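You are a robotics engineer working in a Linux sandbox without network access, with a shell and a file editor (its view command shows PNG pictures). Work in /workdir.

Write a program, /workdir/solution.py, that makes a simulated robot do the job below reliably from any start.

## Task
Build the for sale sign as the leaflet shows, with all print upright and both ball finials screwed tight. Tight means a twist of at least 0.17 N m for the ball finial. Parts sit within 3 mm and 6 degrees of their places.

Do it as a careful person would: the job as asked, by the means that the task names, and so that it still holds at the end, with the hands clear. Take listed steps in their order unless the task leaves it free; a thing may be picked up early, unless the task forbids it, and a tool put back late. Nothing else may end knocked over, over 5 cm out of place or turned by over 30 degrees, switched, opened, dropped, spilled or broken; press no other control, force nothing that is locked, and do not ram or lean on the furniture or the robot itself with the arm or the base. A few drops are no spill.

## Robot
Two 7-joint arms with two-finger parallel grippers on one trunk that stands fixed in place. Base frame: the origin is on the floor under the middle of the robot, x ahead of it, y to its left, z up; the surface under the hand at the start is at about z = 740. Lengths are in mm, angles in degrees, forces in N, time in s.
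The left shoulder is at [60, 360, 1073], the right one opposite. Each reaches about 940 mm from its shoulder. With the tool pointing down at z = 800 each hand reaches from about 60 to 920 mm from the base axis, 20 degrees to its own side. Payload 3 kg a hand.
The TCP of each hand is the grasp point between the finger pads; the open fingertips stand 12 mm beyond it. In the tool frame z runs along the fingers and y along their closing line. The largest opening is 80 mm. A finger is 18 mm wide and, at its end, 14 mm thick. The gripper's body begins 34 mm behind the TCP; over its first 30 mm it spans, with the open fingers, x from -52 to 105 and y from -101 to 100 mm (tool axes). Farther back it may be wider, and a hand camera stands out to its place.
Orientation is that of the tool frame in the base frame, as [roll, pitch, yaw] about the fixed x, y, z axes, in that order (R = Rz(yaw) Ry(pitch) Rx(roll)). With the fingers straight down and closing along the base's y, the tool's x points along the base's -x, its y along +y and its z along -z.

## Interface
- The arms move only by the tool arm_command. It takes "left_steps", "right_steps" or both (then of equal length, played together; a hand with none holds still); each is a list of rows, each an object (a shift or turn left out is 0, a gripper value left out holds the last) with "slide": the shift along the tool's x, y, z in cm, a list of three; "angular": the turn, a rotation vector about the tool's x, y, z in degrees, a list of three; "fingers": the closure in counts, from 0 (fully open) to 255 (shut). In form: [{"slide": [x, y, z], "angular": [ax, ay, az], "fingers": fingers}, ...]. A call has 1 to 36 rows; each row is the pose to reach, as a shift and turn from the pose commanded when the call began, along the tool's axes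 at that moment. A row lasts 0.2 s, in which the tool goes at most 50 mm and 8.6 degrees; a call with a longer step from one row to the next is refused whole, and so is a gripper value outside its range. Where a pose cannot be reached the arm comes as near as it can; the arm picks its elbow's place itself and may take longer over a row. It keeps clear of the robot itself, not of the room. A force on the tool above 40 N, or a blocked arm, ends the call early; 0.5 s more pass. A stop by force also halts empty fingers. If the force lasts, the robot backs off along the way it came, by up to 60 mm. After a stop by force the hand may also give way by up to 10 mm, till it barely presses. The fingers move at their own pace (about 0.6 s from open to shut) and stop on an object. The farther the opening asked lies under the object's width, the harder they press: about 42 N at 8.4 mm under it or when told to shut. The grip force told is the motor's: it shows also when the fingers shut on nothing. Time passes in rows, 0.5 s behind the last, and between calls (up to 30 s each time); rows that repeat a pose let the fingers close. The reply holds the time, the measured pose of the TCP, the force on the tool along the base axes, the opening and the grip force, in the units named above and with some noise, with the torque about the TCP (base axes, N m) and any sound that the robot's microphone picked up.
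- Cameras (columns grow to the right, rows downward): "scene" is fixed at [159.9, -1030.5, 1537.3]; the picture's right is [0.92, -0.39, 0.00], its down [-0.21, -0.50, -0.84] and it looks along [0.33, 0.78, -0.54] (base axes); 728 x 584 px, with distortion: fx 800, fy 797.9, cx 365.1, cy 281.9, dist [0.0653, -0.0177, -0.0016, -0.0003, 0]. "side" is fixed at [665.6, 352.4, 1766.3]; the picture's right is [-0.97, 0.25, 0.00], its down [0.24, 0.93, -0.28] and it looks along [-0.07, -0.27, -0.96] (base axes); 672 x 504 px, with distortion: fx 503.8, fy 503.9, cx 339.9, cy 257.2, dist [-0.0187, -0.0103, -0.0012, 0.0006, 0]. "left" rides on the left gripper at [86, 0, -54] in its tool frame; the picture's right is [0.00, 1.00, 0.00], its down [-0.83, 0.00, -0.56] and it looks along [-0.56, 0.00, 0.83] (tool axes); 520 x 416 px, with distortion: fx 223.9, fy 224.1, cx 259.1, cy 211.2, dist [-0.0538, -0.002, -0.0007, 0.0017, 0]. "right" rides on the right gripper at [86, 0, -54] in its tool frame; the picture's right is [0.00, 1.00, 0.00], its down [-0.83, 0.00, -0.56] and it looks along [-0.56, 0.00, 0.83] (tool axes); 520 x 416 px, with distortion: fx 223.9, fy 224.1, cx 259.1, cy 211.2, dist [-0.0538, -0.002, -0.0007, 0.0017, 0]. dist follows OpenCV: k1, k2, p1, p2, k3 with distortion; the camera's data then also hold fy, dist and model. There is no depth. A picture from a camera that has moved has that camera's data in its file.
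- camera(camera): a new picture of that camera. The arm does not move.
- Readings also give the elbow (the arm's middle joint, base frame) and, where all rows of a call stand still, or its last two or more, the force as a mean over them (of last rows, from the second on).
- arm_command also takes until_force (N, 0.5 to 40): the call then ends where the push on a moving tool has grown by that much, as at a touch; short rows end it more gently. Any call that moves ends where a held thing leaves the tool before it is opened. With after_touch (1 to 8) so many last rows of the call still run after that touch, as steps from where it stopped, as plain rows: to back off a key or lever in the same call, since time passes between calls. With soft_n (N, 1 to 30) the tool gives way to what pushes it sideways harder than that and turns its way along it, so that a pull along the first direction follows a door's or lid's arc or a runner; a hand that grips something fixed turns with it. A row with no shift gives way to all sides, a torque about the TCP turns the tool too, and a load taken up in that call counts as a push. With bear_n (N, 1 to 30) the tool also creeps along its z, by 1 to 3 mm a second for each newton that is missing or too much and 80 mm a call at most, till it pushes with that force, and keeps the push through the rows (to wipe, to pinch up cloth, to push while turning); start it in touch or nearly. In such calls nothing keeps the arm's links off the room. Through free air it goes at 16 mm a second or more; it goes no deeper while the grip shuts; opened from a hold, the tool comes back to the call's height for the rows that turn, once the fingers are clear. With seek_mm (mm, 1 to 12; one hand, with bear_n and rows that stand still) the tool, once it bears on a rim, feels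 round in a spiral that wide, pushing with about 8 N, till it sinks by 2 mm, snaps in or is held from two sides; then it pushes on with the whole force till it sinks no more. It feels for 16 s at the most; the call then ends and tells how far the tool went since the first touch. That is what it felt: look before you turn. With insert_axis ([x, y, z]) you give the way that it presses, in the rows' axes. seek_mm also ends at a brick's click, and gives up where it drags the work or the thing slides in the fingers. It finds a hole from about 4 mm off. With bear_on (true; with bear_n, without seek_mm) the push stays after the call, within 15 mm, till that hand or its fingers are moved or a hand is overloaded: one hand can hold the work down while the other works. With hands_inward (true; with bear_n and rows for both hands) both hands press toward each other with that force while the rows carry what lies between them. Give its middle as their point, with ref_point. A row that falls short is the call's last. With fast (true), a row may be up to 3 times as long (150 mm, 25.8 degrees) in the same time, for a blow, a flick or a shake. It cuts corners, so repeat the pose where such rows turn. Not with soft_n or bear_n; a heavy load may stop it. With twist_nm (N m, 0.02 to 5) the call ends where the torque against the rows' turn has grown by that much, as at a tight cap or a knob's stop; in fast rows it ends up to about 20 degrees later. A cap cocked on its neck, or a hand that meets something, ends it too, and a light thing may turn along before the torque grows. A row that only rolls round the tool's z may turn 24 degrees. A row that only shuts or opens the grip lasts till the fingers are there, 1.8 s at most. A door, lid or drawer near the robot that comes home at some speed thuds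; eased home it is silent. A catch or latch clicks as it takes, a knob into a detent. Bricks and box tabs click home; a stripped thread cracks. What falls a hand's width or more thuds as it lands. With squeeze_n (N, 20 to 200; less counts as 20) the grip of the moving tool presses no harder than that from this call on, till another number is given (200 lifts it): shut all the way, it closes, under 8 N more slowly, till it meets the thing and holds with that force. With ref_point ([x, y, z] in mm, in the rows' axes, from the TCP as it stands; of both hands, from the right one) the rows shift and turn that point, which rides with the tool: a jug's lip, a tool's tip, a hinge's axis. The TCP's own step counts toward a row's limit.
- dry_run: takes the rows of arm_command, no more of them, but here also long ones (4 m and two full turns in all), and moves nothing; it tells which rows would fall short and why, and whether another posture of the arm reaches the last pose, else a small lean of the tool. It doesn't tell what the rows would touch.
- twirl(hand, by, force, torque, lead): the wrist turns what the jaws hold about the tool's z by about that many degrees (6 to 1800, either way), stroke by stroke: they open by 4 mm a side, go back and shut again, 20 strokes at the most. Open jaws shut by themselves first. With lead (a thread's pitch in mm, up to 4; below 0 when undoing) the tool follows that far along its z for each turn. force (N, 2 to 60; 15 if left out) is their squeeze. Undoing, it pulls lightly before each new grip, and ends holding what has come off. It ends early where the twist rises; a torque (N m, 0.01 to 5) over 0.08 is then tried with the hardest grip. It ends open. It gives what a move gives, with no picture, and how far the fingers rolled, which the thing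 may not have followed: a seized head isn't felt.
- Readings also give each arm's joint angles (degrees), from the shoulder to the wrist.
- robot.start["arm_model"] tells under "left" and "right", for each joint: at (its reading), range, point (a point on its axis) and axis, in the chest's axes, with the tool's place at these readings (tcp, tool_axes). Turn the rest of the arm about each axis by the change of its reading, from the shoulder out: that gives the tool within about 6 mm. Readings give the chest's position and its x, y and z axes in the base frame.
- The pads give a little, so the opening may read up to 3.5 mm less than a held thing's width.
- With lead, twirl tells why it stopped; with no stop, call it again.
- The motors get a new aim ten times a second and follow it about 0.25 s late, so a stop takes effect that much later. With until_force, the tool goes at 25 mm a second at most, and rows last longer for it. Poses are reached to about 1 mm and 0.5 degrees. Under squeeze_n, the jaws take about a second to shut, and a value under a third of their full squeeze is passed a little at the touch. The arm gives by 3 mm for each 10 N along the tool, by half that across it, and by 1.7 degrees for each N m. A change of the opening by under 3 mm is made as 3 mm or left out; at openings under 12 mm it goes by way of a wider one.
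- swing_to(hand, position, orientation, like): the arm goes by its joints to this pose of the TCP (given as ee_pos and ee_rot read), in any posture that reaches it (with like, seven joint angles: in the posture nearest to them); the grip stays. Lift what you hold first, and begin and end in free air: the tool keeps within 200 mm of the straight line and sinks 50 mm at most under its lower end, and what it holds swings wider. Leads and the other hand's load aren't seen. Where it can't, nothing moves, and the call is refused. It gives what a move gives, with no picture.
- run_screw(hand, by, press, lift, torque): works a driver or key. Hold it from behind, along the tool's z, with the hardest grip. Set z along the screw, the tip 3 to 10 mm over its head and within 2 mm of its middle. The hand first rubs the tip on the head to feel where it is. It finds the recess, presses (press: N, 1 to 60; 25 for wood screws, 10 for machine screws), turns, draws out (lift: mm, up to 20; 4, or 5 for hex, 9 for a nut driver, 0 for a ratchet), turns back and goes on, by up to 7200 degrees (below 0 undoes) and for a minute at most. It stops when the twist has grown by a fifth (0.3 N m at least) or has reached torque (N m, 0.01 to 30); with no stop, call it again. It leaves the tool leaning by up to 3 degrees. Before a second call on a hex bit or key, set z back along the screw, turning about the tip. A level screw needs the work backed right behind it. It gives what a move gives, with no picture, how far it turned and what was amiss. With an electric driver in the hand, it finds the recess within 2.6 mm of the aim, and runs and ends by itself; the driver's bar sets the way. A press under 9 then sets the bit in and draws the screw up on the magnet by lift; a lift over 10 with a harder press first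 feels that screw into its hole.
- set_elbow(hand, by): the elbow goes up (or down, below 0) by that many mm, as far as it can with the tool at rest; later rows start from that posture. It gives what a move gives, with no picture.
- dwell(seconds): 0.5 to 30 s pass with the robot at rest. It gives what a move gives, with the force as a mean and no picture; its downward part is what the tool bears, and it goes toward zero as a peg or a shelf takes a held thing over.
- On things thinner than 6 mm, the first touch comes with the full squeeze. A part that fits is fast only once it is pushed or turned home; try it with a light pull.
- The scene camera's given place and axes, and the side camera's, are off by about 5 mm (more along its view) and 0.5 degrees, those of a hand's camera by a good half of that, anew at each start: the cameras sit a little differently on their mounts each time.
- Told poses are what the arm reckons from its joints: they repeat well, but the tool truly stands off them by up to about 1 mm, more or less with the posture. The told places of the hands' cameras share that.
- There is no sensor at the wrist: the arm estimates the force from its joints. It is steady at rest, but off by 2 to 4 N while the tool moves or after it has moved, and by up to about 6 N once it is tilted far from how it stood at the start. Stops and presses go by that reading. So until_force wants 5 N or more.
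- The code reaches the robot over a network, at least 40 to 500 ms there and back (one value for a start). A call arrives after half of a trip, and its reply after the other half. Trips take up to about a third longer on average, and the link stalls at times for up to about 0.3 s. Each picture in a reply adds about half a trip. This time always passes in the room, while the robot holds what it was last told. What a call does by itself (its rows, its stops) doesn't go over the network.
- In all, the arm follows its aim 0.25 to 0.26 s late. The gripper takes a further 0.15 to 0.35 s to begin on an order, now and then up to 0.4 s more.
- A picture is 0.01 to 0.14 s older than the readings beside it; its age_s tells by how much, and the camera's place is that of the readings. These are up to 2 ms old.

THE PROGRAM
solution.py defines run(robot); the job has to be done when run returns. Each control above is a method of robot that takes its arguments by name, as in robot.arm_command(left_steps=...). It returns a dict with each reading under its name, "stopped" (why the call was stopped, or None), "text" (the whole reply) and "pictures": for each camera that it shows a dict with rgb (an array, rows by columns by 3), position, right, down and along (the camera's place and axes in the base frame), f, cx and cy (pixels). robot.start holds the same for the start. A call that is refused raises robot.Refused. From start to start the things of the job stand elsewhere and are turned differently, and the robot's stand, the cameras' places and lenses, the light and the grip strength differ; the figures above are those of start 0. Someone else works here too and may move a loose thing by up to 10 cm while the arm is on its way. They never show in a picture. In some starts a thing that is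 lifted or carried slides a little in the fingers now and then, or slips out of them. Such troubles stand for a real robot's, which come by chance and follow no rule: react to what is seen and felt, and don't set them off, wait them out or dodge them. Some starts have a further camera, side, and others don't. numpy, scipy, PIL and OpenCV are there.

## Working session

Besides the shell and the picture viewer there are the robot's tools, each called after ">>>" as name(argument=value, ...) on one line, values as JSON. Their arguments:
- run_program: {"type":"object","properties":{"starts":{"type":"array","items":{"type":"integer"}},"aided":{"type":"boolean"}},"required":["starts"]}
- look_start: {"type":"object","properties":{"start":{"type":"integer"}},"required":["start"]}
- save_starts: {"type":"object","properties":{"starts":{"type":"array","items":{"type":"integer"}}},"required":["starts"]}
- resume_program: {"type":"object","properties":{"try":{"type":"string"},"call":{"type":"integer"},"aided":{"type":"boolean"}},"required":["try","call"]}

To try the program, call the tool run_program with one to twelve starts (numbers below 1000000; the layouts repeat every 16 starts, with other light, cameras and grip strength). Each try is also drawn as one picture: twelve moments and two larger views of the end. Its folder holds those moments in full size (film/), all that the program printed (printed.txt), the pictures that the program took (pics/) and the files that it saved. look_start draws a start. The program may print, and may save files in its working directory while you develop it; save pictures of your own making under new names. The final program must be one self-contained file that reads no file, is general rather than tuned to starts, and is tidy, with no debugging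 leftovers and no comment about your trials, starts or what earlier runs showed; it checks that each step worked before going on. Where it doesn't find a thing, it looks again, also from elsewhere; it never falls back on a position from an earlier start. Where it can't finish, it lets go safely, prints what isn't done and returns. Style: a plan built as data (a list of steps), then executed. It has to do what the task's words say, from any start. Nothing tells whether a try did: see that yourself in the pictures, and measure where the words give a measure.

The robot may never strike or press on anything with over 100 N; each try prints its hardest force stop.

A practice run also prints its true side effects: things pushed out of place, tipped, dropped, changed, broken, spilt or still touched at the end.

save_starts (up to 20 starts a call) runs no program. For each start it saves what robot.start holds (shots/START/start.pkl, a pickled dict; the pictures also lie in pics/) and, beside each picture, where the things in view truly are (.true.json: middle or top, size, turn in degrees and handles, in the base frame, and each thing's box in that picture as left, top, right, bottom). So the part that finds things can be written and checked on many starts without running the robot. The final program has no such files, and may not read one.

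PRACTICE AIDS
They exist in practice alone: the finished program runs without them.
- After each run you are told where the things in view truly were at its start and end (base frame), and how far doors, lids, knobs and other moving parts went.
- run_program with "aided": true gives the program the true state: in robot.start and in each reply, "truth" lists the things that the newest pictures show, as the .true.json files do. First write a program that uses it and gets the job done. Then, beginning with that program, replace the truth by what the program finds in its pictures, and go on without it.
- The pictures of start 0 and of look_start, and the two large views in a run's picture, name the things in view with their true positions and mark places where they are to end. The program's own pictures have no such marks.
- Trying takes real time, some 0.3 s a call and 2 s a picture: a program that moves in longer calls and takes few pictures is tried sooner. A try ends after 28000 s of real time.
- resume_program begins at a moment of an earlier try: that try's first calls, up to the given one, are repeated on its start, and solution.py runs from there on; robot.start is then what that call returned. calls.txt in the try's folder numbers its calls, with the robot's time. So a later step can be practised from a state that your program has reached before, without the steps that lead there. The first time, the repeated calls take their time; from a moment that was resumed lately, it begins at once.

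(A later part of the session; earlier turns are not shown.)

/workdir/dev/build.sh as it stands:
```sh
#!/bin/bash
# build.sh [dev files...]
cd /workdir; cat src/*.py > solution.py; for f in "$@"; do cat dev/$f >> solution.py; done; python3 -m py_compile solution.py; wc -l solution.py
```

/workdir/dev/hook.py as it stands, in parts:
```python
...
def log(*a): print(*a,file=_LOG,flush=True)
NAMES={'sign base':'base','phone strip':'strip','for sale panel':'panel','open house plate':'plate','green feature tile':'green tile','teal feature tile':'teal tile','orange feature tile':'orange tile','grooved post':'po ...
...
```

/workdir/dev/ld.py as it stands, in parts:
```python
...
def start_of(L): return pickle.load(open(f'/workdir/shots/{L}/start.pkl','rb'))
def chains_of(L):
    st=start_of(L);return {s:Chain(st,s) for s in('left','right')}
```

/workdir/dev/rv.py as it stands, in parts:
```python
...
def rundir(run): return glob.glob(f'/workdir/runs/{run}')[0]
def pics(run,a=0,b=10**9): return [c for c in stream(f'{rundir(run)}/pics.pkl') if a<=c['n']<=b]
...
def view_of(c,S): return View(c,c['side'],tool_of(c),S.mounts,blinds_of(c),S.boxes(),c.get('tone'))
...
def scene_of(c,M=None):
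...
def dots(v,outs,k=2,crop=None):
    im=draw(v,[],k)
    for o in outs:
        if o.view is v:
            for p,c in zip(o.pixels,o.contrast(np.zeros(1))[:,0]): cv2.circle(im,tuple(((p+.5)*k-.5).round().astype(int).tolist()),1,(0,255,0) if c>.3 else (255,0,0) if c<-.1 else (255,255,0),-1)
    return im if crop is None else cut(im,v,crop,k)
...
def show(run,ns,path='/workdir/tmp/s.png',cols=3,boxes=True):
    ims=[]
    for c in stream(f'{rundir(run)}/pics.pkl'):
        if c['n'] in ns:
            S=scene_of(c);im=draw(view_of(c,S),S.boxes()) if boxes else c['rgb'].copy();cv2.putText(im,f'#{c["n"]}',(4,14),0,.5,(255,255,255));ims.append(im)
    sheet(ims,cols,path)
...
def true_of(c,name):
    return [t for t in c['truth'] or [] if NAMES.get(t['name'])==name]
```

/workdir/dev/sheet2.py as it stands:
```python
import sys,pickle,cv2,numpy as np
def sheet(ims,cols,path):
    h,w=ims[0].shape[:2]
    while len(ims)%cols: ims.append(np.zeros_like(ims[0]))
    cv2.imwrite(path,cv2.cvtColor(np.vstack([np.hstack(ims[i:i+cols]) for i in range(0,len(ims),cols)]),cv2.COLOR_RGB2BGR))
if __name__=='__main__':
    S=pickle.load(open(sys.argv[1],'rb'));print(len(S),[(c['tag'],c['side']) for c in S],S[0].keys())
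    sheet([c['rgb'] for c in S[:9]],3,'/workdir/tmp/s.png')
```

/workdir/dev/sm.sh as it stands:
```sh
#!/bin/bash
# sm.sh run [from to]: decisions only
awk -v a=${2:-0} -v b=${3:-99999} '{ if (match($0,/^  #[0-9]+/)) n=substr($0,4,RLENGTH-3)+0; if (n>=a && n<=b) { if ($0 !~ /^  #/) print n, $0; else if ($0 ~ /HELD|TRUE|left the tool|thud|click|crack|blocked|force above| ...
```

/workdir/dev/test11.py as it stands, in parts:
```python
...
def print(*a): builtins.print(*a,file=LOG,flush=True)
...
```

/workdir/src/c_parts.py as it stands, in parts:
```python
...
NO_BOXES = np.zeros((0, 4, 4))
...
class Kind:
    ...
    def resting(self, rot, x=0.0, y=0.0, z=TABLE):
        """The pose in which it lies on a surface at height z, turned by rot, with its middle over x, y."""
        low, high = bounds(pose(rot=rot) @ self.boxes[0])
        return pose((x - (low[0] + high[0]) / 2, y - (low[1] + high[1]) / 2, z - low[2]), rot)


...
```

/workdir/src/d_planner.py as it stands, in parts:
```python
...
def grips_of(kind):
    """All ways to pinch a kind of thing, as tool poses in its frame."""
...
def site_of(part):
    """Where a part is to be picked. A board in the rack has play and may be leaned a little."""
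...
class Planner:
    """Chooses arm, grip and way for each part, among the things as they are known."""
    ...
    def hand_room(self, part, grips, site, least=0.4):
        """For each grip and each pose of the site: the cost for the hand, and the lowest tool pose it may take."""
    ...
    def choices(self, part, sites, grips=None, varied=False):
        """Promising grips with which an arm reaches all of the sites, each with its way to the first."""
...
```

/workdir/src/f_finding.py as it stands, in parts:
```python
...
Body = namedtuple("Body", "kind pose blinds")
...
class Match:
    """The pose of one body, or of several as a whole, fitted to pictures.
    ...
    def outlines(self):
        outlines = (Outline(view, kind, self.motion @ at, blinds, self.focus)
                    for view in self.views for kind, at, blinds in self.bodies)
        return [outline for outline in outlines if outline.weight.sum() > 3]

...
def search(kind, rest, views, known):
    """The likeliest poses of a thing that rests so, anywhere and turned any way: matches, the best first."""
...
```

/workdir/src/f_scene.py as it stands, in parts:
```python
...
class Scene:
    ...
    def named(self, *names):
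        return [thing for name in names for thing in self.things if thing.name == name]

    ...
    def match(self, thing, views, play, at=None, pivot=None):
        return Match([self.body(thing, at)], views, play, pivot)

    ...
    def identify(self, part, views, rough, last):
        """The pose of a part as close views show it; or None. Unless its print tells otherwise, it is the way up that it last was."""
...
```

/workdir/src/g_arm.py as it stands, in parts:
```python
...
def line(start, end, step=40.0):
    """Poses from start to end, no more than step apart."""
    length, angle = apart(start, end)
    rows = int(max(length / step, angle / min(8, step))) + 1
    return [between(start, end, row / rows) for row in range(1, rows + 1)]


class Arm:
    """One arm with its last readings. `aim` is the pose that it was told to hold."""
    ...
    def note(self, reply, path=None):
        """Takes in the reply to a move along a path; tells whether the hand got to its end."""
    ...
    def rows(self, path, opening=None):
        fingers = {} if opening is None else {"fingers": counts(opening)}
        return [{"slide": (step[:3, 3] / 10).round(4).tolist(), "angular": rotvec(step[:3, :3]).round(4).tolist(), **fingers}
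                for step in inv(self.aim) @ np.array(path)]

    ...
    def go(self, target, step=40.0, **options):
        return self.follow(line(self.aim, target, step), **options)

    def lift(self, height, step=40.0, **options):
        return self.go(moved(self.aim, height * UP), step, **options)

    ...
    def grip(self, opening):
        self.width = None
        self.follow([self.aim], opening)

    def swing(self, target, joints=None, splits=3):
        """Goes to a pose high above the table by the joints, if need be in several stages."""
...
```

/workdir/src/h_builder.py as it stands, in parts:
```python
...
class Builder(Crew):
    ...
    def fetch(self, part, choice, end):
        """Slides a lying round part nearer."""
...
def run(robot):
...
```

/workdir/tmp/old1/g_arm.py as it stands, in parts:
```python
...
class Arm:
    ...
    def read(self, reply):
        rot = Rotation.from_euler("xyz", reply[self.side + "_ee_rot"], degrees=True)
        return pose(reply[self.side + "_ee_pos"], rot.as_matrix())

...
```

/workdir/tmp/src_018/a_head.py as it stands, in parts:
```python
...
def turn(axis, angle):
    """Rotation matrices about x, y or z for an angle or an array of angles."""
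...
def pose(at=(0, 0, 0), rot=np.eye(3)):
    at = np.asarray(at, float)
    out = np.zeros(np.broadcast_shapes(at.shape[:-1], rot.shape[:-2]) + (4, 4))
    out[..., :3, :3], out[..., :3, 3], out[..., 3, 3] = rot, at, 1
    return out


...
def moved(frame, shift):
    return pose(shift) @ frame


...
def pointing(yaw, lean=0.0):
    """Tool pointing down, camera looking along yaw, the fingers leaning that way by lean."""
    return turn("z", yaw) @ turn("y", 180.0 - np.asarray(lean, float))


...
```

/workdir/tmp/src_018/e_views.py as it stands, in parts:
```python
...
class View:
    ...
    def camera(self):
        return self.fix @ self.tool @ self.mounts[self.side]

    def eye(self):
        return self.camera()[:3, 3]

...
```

```bash
cd /workdir && X="anchor|lookout|REFUSED|follow" W=200 dev/sm.sh 026_start90 1089 1130 | awk '!s[substr($0,20,50)]++' | head; cat dev/p1.py | head -30; cat > dev/rt.py <<'EOF'
exec(open('/workdir/dev/rv.py').read())
def planner_at(run,n):
    c=pics(run,n-60,n)[-1];S=scene_of(c);L=int(run.split('start')[1])%16
    return S,Planner(chains_of(L),S.things)
EOF
python3 - <<'EOF'
exec(open('/workdir/dev/rt.py').read())
show('026_start90',[c['n'] for c in pics('026_start90',1114,1128)][-3:])
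EOF
```

```text
1116 traces pen [(([665.9, -259.1, 748.9]), 0.43), (([664.3, -257.8, 748.5]), 0.42), (([730.9, -313.5, 1159.8]), 0.0)]
1128 identify pen 0.93 [((0.86), (1.23)), ((0.86), (0.77)), ((0.86), (1.23)), ((0.85), (0.85)), ((0.86), (1.16)), ((0.84), (0.78)), ((0.86), (1.15)), ((0.84), (0.77))]
1128 print [0]
1128 TROUBLE no arm has a way to bring the pen
# offline dry run of the planner through the Builder's own decisions
exec(open('/workdir/dev/ld.py').read())
def tilt(T): return int(np.degrees(np.arccos(np.clip(-T[2,2],-1,1))))
class R: pass
class Mock(Builder):
    def __init__(s,L):
        r=R();r.start={'stopped':None,'text':'',**start_of(L)};super().__init__(r);true_scene(TRUTH[L],s.scene);s.out=[];s.t=time.time()
    def say(s,x): s.out.append(x+(f'[{time.time()-s.t:.0f}s]' if time.time()-s.t>6 else ''));s.t=time.time()
    def put(s,side,tool,joints):
        a=s.arms[side];a.at=a.aim=tool;a.joints=a.chain.solve(tool[None],joints[None])[0][0]
    def survey(s): pass
    def park(s,a): return True
    def visit(s,arm,lk): s.lk=lk.cost;return True
    def take(s,part,c):
        s.say(f'|{part.name[:5]} {c.side[0]}{c.cost:.0f}');s.put(c.side,c.reach.tool,c.reach.joints);part.holder=None;s.held,s.hold=part,c._replace(cost=0.0);s.arms[c.side].opening=c.width
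    def present(s,reach,h):
        s.put(s.hold.side,moved(reach.part,h*UP)@s.hold.grip,reach.joints)
        if len(s.watch(reach.tool@inv(s.hold.grip),30))<2: s.lk=99
    def set_down(s,reach): s.present(reach,25);s.say(f'table{reach.cost:.0f}/{s.lk:.0f}');s.held.pose=reach.part;s.held=s.hold=None
    def hand_over(s,reach,c):
        s.put(s.hold.side,reach.tool,reach.joints)
        if len(s.watch(reach.part,15))<2: s.lk=99
        s.say(f'hand{c.cost:.0f}/{s.lk:.0f}');s.hold=c._replace(cost=0.0);s.put(c.side,c.reach.tool,c.reach.joints)
    def insert(s,reach,step):
        s.present(reach,step.depth+14);s.say(f'seat{reach.cost:.0f}t{tilt(reach.tool)}/{s.lk:.0f}');p=s.held;p.pose,p.fitted,p.steps=reach.part,True,(step,);s.held=s.hold=None
    def fetch(s,part,c,end): s.say(f'|fetch {part.name}');part.pose=moved(part.pose,(end-c.reach.tool)[:3,3]*(1,1,0))
    def haul(s):
        s.say(f'|HAUL {(s.site-s.scene.base.pose)[:2,3]} {wrapped(yaw_of(s.site)-yaw_of(s.scene.base.pose)):.0f} {bool(s.planner.hauls(s.site))}');shift_along(s.scene.things,s.scene.base,s.site);s.site=None
    def screw(s,step):
        part=next(t for t in s.scene.things if PLAN[PLAN.index(step)-1] in t.steps);side,r=s.planner.upright_reach(part,part.pose,14);s.say(f'scr{side[0]}{r.cost:.0f}');part.steps+=(step,);part.pose=s.scene.base.pose@pose(step.seat)
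```

View /workdir/tmp/s.png

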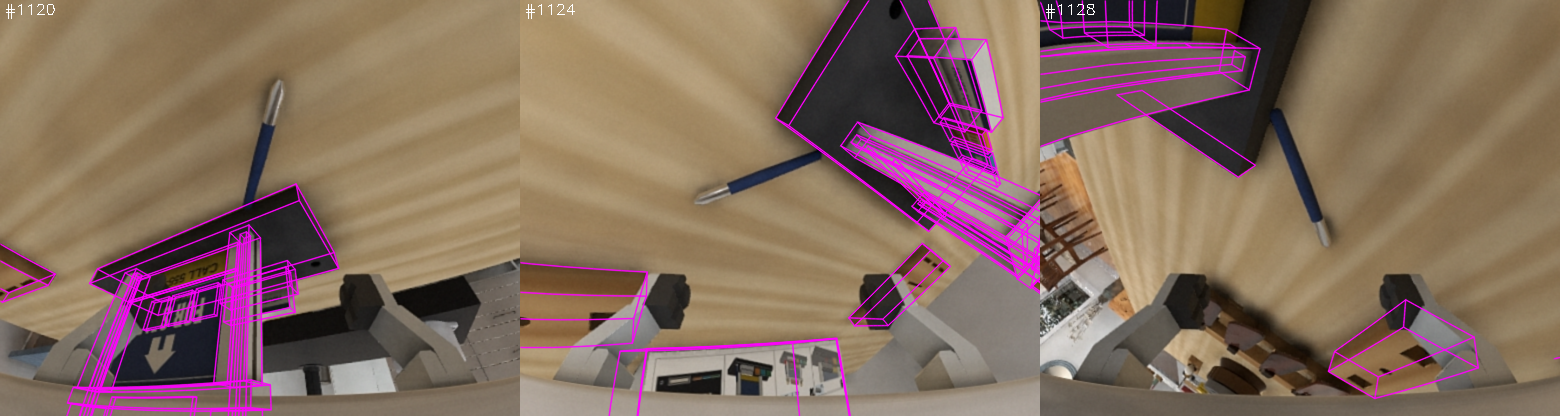

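```bash
cd /workdir && cat > tmp/a.py <<'EOF'
exec(open('/workdir/dev/rt.py').read())
S,P=planner_at('026_start90',1128);part=S.named('pen')[0]
c=pics('026_start90',1114,1128)[-3:];V=[view_of(x,S) for x in c]
k=part.kind;S.backdrops={'navy':np.zeros((270,447),np.float32)}
at=S.identify(part,V,k.resting(turn('z',134)@turn('y',90),665,-259),np.eye(4));part.pose=at;print(at)
sheet([cut(dots(v,S.match(part,[v],np.ones(6)).outlines()+Match([Body(k.tip,at,NO_BOXES)],[v],np.ones(6)).outlines(),5),v,at[:3,3],5,600,500) for v in V[:2]],2,'/workdir/tmp/s.png')
g=grips_of(k);cost,tools=P.hand_room(part,g,site_of(part));print(np.isfinite(cost).any(1).sum(),len(cost))
st=P.choices(part,[site_of(part)],varied=True);print(len(st),[(c.side[0],round(c.cost),c.grip[:3,3]) for c in sorted(st,key=lambda c:c.cost)[:4]])
print(P.fetch(part))
pickle.dump(at,open('/workdir/tmp/pen90.pkl','wb'))
EOF
python3 tmp/a.py
```

```text
[[  -0.     0.7   -0.7  697.4]
 [   0.     0.7    0.7 -288.9]
 [   1.    -0.    -0.   745.5]
 [   0.     0.     0.     1. ]]
14 3546
0 []
None
```

View /workdir/tmp/s.png

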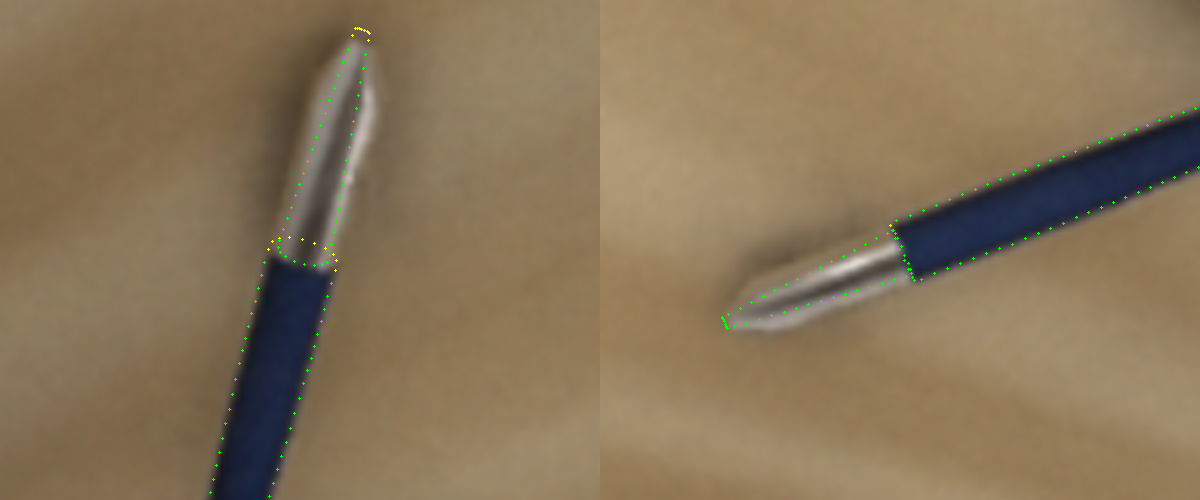

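```bash
cd /workdir && cat > dev/dr.py <<'EOF'
# dr.py RUN... : drops and how the part came to rest
exec(open('/workdir/dev/rv.py').read())
import re
for run in sys.argv[1:]:
    n=0;jobs=[];prev=''
    for l in open(rundir(run)+'/log.txt'):
        m=re.match(r'  #(\d+)',l)
        if m: n=int(m[1]);prev=l
        if l.startswith('TAKE'): name=re.match(r'TAKE ([a-z ]+) (left|right)',l)[1];n0=n
        if l.startswith('HAUL'): name='rod'
        if l.startswith('TROUBLE') and 'slipped' in l: jobs.append((n,name,prev.split()[2],eval(re.search(r'\[.*?\]',prev)[0]),n-n0))
    if not jobs: continue
    A=pics(run)
    for n,name,how,at,dn in jobs:
        T=[t for c in A if n<c['n']<n+45 for t in true_of(c,name)]
        t=min(T,key=lambda t:np.linalg.norm(np.array(t['centre'])[:2]-at[:2]),default=None)
        print(run[-2:],n,name,how,dn,np.round(at).astype(int),'->',t and (np.round(np.array(t['centre'])-(at[0],at[1],740)).astype(int),t['tilt']))
EOF
python3 dev/dr.py $(ls runs | grep -E "^0(16|17|18|26)") | sed 's/array//' | cut -c1-100
```

```text
t0 67 holder arm_c 13 [756 -84 901] -> (([  6, -23,  12]), 90)
t3 68 post swing 14 [ 583  -48 1111] -> (([84, 66, 12]), 90)
t3 477 finial swing 30 [ 357 -582 1102] -> (([316, 160,  12]), 92)
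64 291 panel arm_c 11 [778 335 867] -> (([ 5, -3, 52]), 7)
64 381 rail arm_c 12 [509  94 920] -> (([-23,   0,   7]), 180)
67 601 holder swing 30 [ 330 -600 1101] -> (([  70, -174,   12]), 90)
73 231 rail arm_c 13 [ 405 -171  995] -> (([-14,  -6,   7]), 0)
74 800 holder arm_c 15 [ 491 -420  896] -> (([-3, -6, 17]), 0)
80 567 orange tile arm_c 32 [596  24 813] -> (([ 2,  0, 35]), 0)
81 69 holder arm_c 16 [401  30 865] -> (([ 46, -35,  12]), 90)
84 496 orange tile arm_c 12 [647 280 872] -> (([ 0,  2, 29]), 0)
90 188 finial arm_c 15 [ 405    5 1004] -> (([157, 132,  12]), 92)
90 259 post arm_c 30 [ 604 -209  940] -> (([ 0, -1, 82]), 0)
90 354 strip arm_c 11 [805 278 808] -> (([ -4, -75,  22]), 0)
90 729 orange tile arm_c 12 [682 212 862] -> (([ 1, -2, 29]), 0)
90 1088 pen swing 14 [ 734 -327 1125] -> (([-58,  59,   6]), 90)
```

```bash
cd /workdir && cat > dev/t_drag.py <<'EOF'
def run(robot):
    A={s:Arm(robot,s) for s in('left','right')}
    def tr(arm,name):
        r=robot.camera(camera=arm.side)
        return [(np.array(t['centre']),t['tilt'],t['yaw']) for t in r['truth'] if NAMES.get(t['name'])==name]
    def drag(arm,name,at,rot,shift,opening=0,turnby=0,**k):
        arm.swing(pose((at[0],at[1],1000),rot));arm.grip(opening)
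        arm.go(pose(at+(0,0,40),rot));a=tr(arm,name)
        arm.lift(-45,3,until_force=6);z=arm.at[2,3]
        if not k: arm.lift(-2)
        elif 'axis' in k: k.pop('axis');k['insert_axis']=(-arm.aim[2,:3]).tolist()
        end=moved(arm.aim,shift);end[:3,:3]=turn('z',turnby)@end[:3,:3]
        path=line(arm.aim,end,6);r=robot.arm_command(**{arm.side+'_steps':arm.rows([arm.aim]*2+path)},**k);arm.note(r)
        f=r[arm.side+'_wrist_force'];e=arm.at[:3,3].copy();arm.lift(50);b=tr(arm,name)
        print(name,shift,k,'touch',z,'end',e,f,r['stopped'],'moved',[(y[0]-x[0],y[1],y[2]-x[2]) for x,y in zip(a,b)])
        arm.lift(150);return b
    L,R=A['left'],A['right']
    R.swing(pose((400,-450,1100),pointing(-45)))
    b=drag(L,'rail',np.array([509,93,754.]),pointing(9),(-40,0,0),bear_n=8)
    b=drag(L,'rail',b[0][0]+(0,0,7),pointing(9,35),(-40,0,0),bear_n=8,axis=1)
    b=drag(L,'rail',b[0][0]+(0,0,7),pointing(9,35),(0,-60,0))
    # panel
    L.swing(pose((778,333,1050),pointing(89)));L.grip(30);L.go(pose((778,333,828),pointing(89)),20);L.grip(0);L.lift(150)
    L.go(pose((470,320,1000),pointing(89)));rot=turn('y',-25)@pointing(89);L.go(pose((450,320,840),rot));L.lift(-40,3,until_force=6);L.grip(60);L.lift(120)
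    b=tr(L,'panel');print(b)
    b=drag(L,'panel',b[0][0]+(0,0,2),pointing(0),(0,-40,0),80,bear_n=8)
    b=drag(L,'panel',b[0][0]+(0,0,2),pointing(0),(-30,0,0),80,30,bear_n=8)
    b=drag(L,'panel',b[0][0]+(0,0,2),pointing(0,30),(30,0,0),0)
    L.swing(pose((400,450,1100),pointing(45)))
    b=drag(R,'finial',np.array([499,-234,764.]),pointing(0,20),(-40,0,0))
EOF
dev/build.sh hook.py t_drag.py
```

```text
2598 solution.py
```

>>> run_program(starts=[0], aided=true)

```text
start 0: the program ran to its end; ended at 146 s after 79 calls; force stops 0; side effects: none; picture: runs/027_start0/film.png
truly, at the start (base frame, mm): sign base middle [638.0, -2.0, 827.0], turned -90.0 degrees; phone strip middle [718.0, 334.0, 762.0], turned -91.0 degrees; for sale panel middle [778.0, 333.0, 792.0], turned -91.0 degrees; open house plate middle [658.0, 335.0, 765.0], turned -91.0 degrees; green feature tile middle [597.0, 276.0, 769.0], turned -91.0 degrees; teal feature tile middle [599.0, 396.0, 769.0], turned -91.0 degrees; orange feature tile middle [598.0, 336.0, 769.0], turned -91.0 degrees; grooved post middle [776.0, -229.0, 816.0], turned -94.0 degrees; grooved post middle [768.0, -348.0, 816.0], turned -94.0 degrees; top rail middle [509.0, 93.0, 747.0], turned -81.0 degrees; card holder middle [777.0, -77.0, 757.0], turned 16.0 degrees; business card pack middle [642.0, -411.0, 765.0], turned -8.0 degrees; desk pen middle [772.0, -288.0, 806.0], turned -94.0 degrees; ball finial middle [499.0, -233.0, 752.0], turned 46.0 degrees; ball finial middle [765.0, -173.0, 752.0], turned 178.0 degrees; slotted panel holder middle [688.0, 335.0, 750.0], turned -91.0 degrees
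truly, at the end (base frame, mm): sign base middle [638.0, -2.0, 827.0], turned -90.0 degrees; phone strip middle [718.0, 334.0, 762.0], turned -91.0 degrees; for sale panel middle [472.0, 278.0, 742.0], turned -62.0 degrees; open house plate middle [658.0, 335.0, 765.0], turned -91.0 degrees; green feature tile middle [597.0, 276.0, 769.0], turned -91.0 degrees; teal feature tile middle [599.0, 396.0, 769.0], turned -91.0 degrees; orange feature tile middle [598.0, 336.0, 769.0], turned -91.0 degrees; grooved post middle [776.0, -229.0, 816.0], turned -94.0 degrees; grooved post middle [768.0, -348.0, 816.0], turned -94.0 degrees; top rail middle [431.0, 35.0, 747.0], turned -81.0 degrees; card holder middle [777.0, -77.0, 757.0], turned 16.0 degrees; business card pack middle [642.0, -411.0, 765.0], turned -8.0 degrees; desk pen middle [772.0, -288.0, 806.0], turned -94.0 degrees; ball finial middle [464.0, -236.0, 752.0], turned 125.0 degrees; ball finial middle [765.0, -173.0, 752.0], turned 178.0 degrees; fan blade middle [530.0, -538.0, 766.0], turned 90.0 degrees
rail (-40, 0, 0) {'bear_n': 8} touch 766.1 end [470.8  92.9 766. ] [3.1, -1.0, 6.0] None moved [(array([-39.,   1.,   0.]), 0, 0.0)]
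rail (-40, 0, 0) {'bear_n': 8, 'insert_axis': [0.5735764363510459, -0.0, 0.8191520442889919]} touch 766.7 end [430.2  93.4 766.1] [2.6, -1.2, 6.6] None moved [(array([-39.,  -2.,   0.]), 0, -1.0)]
rail (0, -60, 0) {} touch 766.7 end [430.8  32.3 766. ] [0.7, 1.3, 4.4] None moved [(array([  0., -57.,   0.]), 0, 1.0)]
[(array([470., 319., 742.]), 90, -91.0)]
panel (0, -40, 0) {'bear_n': 8} touch 756.2 end [471.2 279.5 756.2] [0.5, 2.4, 6.5] None moved [(array([  2., -39.,   0.]), 90, 0.0)]
panel (-30, 0, 0) {'bear_n': 8} touch 756.5 end [442.9 279.6 756. ] [1.0, -2.2, 7.6] None moved [(array([-29.,  -1.,   0.]), 90, 29.0)]
panel (30, 0, 0) {} touch 759.1 end [471.8 278.2 758.8] [-3.2, 0.3, 9.2] None moved [(array([29., -1.,  0.]), 90, 0.0)]
finial (-40, 0, 0) {} touch 778.5 end [ 459.5 -233.7  777.8] [2.7, 1.3, 4.9] None moved [(array([-35.,  -3.,   0.]), 92, 79.0), (array([0., 0., 0.]), 92, 0.0)]
```

```bash
cd /workdir && ls shots/0/pics shots | tr '\n' ' ' | cut -c1-400; python3 - <<'EOF'
exec(open('/workdir/dev/rv.py').read())
ims=[cv2.resize(start_of(L)['pictures']['scene']['rgb'],(520,416)) for L in (0,1,3,6,9,12)]
sheet(ims,3,'/workdir/tmp/s.png')
EOF
sed -n 1,74p src/b_kin.py
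```

```text
shots: 0 1 10 11 12 13 14 15 2 3 4 5 6 7 8 9  shots/0/pics: 000_left.json 000_left.png 000_left.true.json 000_right.json 000_right.png 000_right.true.json 000_scene.json 000_scene.png 000_scene.true.json 000_side.json 000_side.png 000_side.true.json 
# ---------------------------------------------------------------- kinematics

UPPER_ARM = np.array([82.5, 0.0, 316.0])
FOREARM = np.array([-82.5, 0.0, 384.0])
WRIST = np.array([-88.0, 0.0, 207.1])
STRAIGHT_ELBOW = 26.76


class Chain:
    """Forward and closed-form inverse kinematics of one arm, in its joint readings."""

    def __init__(self, start, side):
        model = start["arm_model"][side]
        self.shoulder = np.array(start["chest position"]) + model["point"][0]
        way = np.sign(model["axis"][0][2])
        self.sign = np.array([way, 1, way, 1, way, 1, way])
        self.low, self.high = np.array(model["range"], float).T

    def frames(self, joints):
        """Poses of the elbow, the forearm's end, the wrist and the tool."""
        q = np.moveaxis(np.asarray(joints) * self.sign, -1, 0)
        upper = turn("z", q[0]) @ turn("y", q[1]) @ turn("z", q[2])
        lower = upper @ turn("y", q[3])
        fore = lower @ turn("z", q[4])
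        wrist = fore @ turn("y", q[5])
        elbow_at = self.shoulder + upper @ UPPER_ARM
        wrist_at = elbow_at + lower @ FOREARM
        tool = pose(wrist_at + wrist @ WRIST, wrist @ turn("z", q[6]))
        return pose(elbow_at, lower), pose(wrist_at, fore), pose(wrist_at, wrist), tool

    def slack(self, tools):
        """How many mm of stretch the arm has to spare at these tool poses."""
        way = tools[..., :3, 3] - WRIST[2] * tools[..., :3, 2] - self.shoulder
        along = (way * tools[..., :3, 2]).sum(-1)
        across = np.sqrt(np.maximum((way * way).sum(-1) - along ** 2, 0)) + WRIST[0]
        return np.linalg.norm(UPPER_ARM) + np.linalg.norm(FOREARM) - np.hypot(along, across)

    def solve(self, tools, near=None):
        """The easiest posture for each tool pose and its strain (inf where there is none)."""
        rolls = np.arange(self.low[6] + 4, self.high[6] - 3, 3.0)
        back = turn("z", -rolls * self.sign[6])
        offset = np.einsum("nij,kj->nki", tools[:, :3, :3], back @ WRIST)
        way = tools[:, None, :3, 3] - offset - self.shoulder
        a, b = np.linalg.norm(UPPER_ARM), np.linalg.norm(FOREARM)
        bend = ((way * way).sum(-1) - a * a - b * b) / (2 * a * b)
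        n, k = np.nonzero(abs(bend) < 1)
        q4 = STRAIGHT_ELBOW + np.degrees(np.arccos(bend[n, k]))
        wrist = tools[n, :3, :3] @ back[k]
        seen = np.einsum("nji,nj->ni", wrist, way[n, k])
        span = turn("y", -q4) @ UPPER_ARM + FOREARM
        ok = abs(seen[:, 1]) < abs(span[:, 0])
        n, k, q4, wrist, seen, span = (np.concatenate([v[ok]] * 2) for v in (n, k, q4, wrist, seen, span))
        q5 = np.degrees(np.arcsin(-seen[:, 1] / span[:, 0]))
        q5[len(n) // 2:] = wrapped(180 - q5[len(n) // 2:])
        q6 = np.arctan2(span[:, 0] * np.cos(np.radians(q5)), span[:, 2]) - np.arctan2(seen[:, 0], seen[:, 2])
        q6 = wrapped(np.degrees(q6) - 70) + 70
        upper = wrist @ turn("y", -q6) @ turn("z", -q5) @ turn("y", -q4)
        lean = np.where(upper[:, 0, 2] < 0, -1.0, 1.0)
        q1 = np.degrees(np.arctan2(lean * upper[:, 1, 2], lean * upper[:, 0, 2]))
        q2 = lean * np.degrees(np.arccos(np.clip(upper[:, 2, 2], -1, 1)))
        q3 = np.degrees(np.arctan2(lean * upper[:, 2, 1], -lean * upper[:, 2, 0]))
        q = np.stack([q1, q2, q3, q4, q5, q6, rolls[k] * self.sign[6]], -1) * self.sign
        room = np.minimum(q - self.low, self.high - q)
        swivel = np.degrees(np.arcsin(np.clip(upper[:, 2, 1], -1, 1)))
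        strain = (swivel / 35) ** 2 + (q3 / 90) ** 2 + (q5 / 110) ** 2 + (np.maximum(0, 28 - room) ** 2).sum(1) / 150
        strain += (np.maximum(0, 50 - q4) / 12) ** 2
        strain[room.min(1) < 4] = np.inf
        rank = strain if near is None else strain * 0.2 + (((q - near[n]) / 15) ** 2).sum(1)
        order = np.argsort(-rank)
        joints, strains = np.zeros((len(tools), 7)), np.full(len(tools), np.inf)
        joints[n[order]], strains[n[order]] = q[order], strain[order]
        return joints, strains
```

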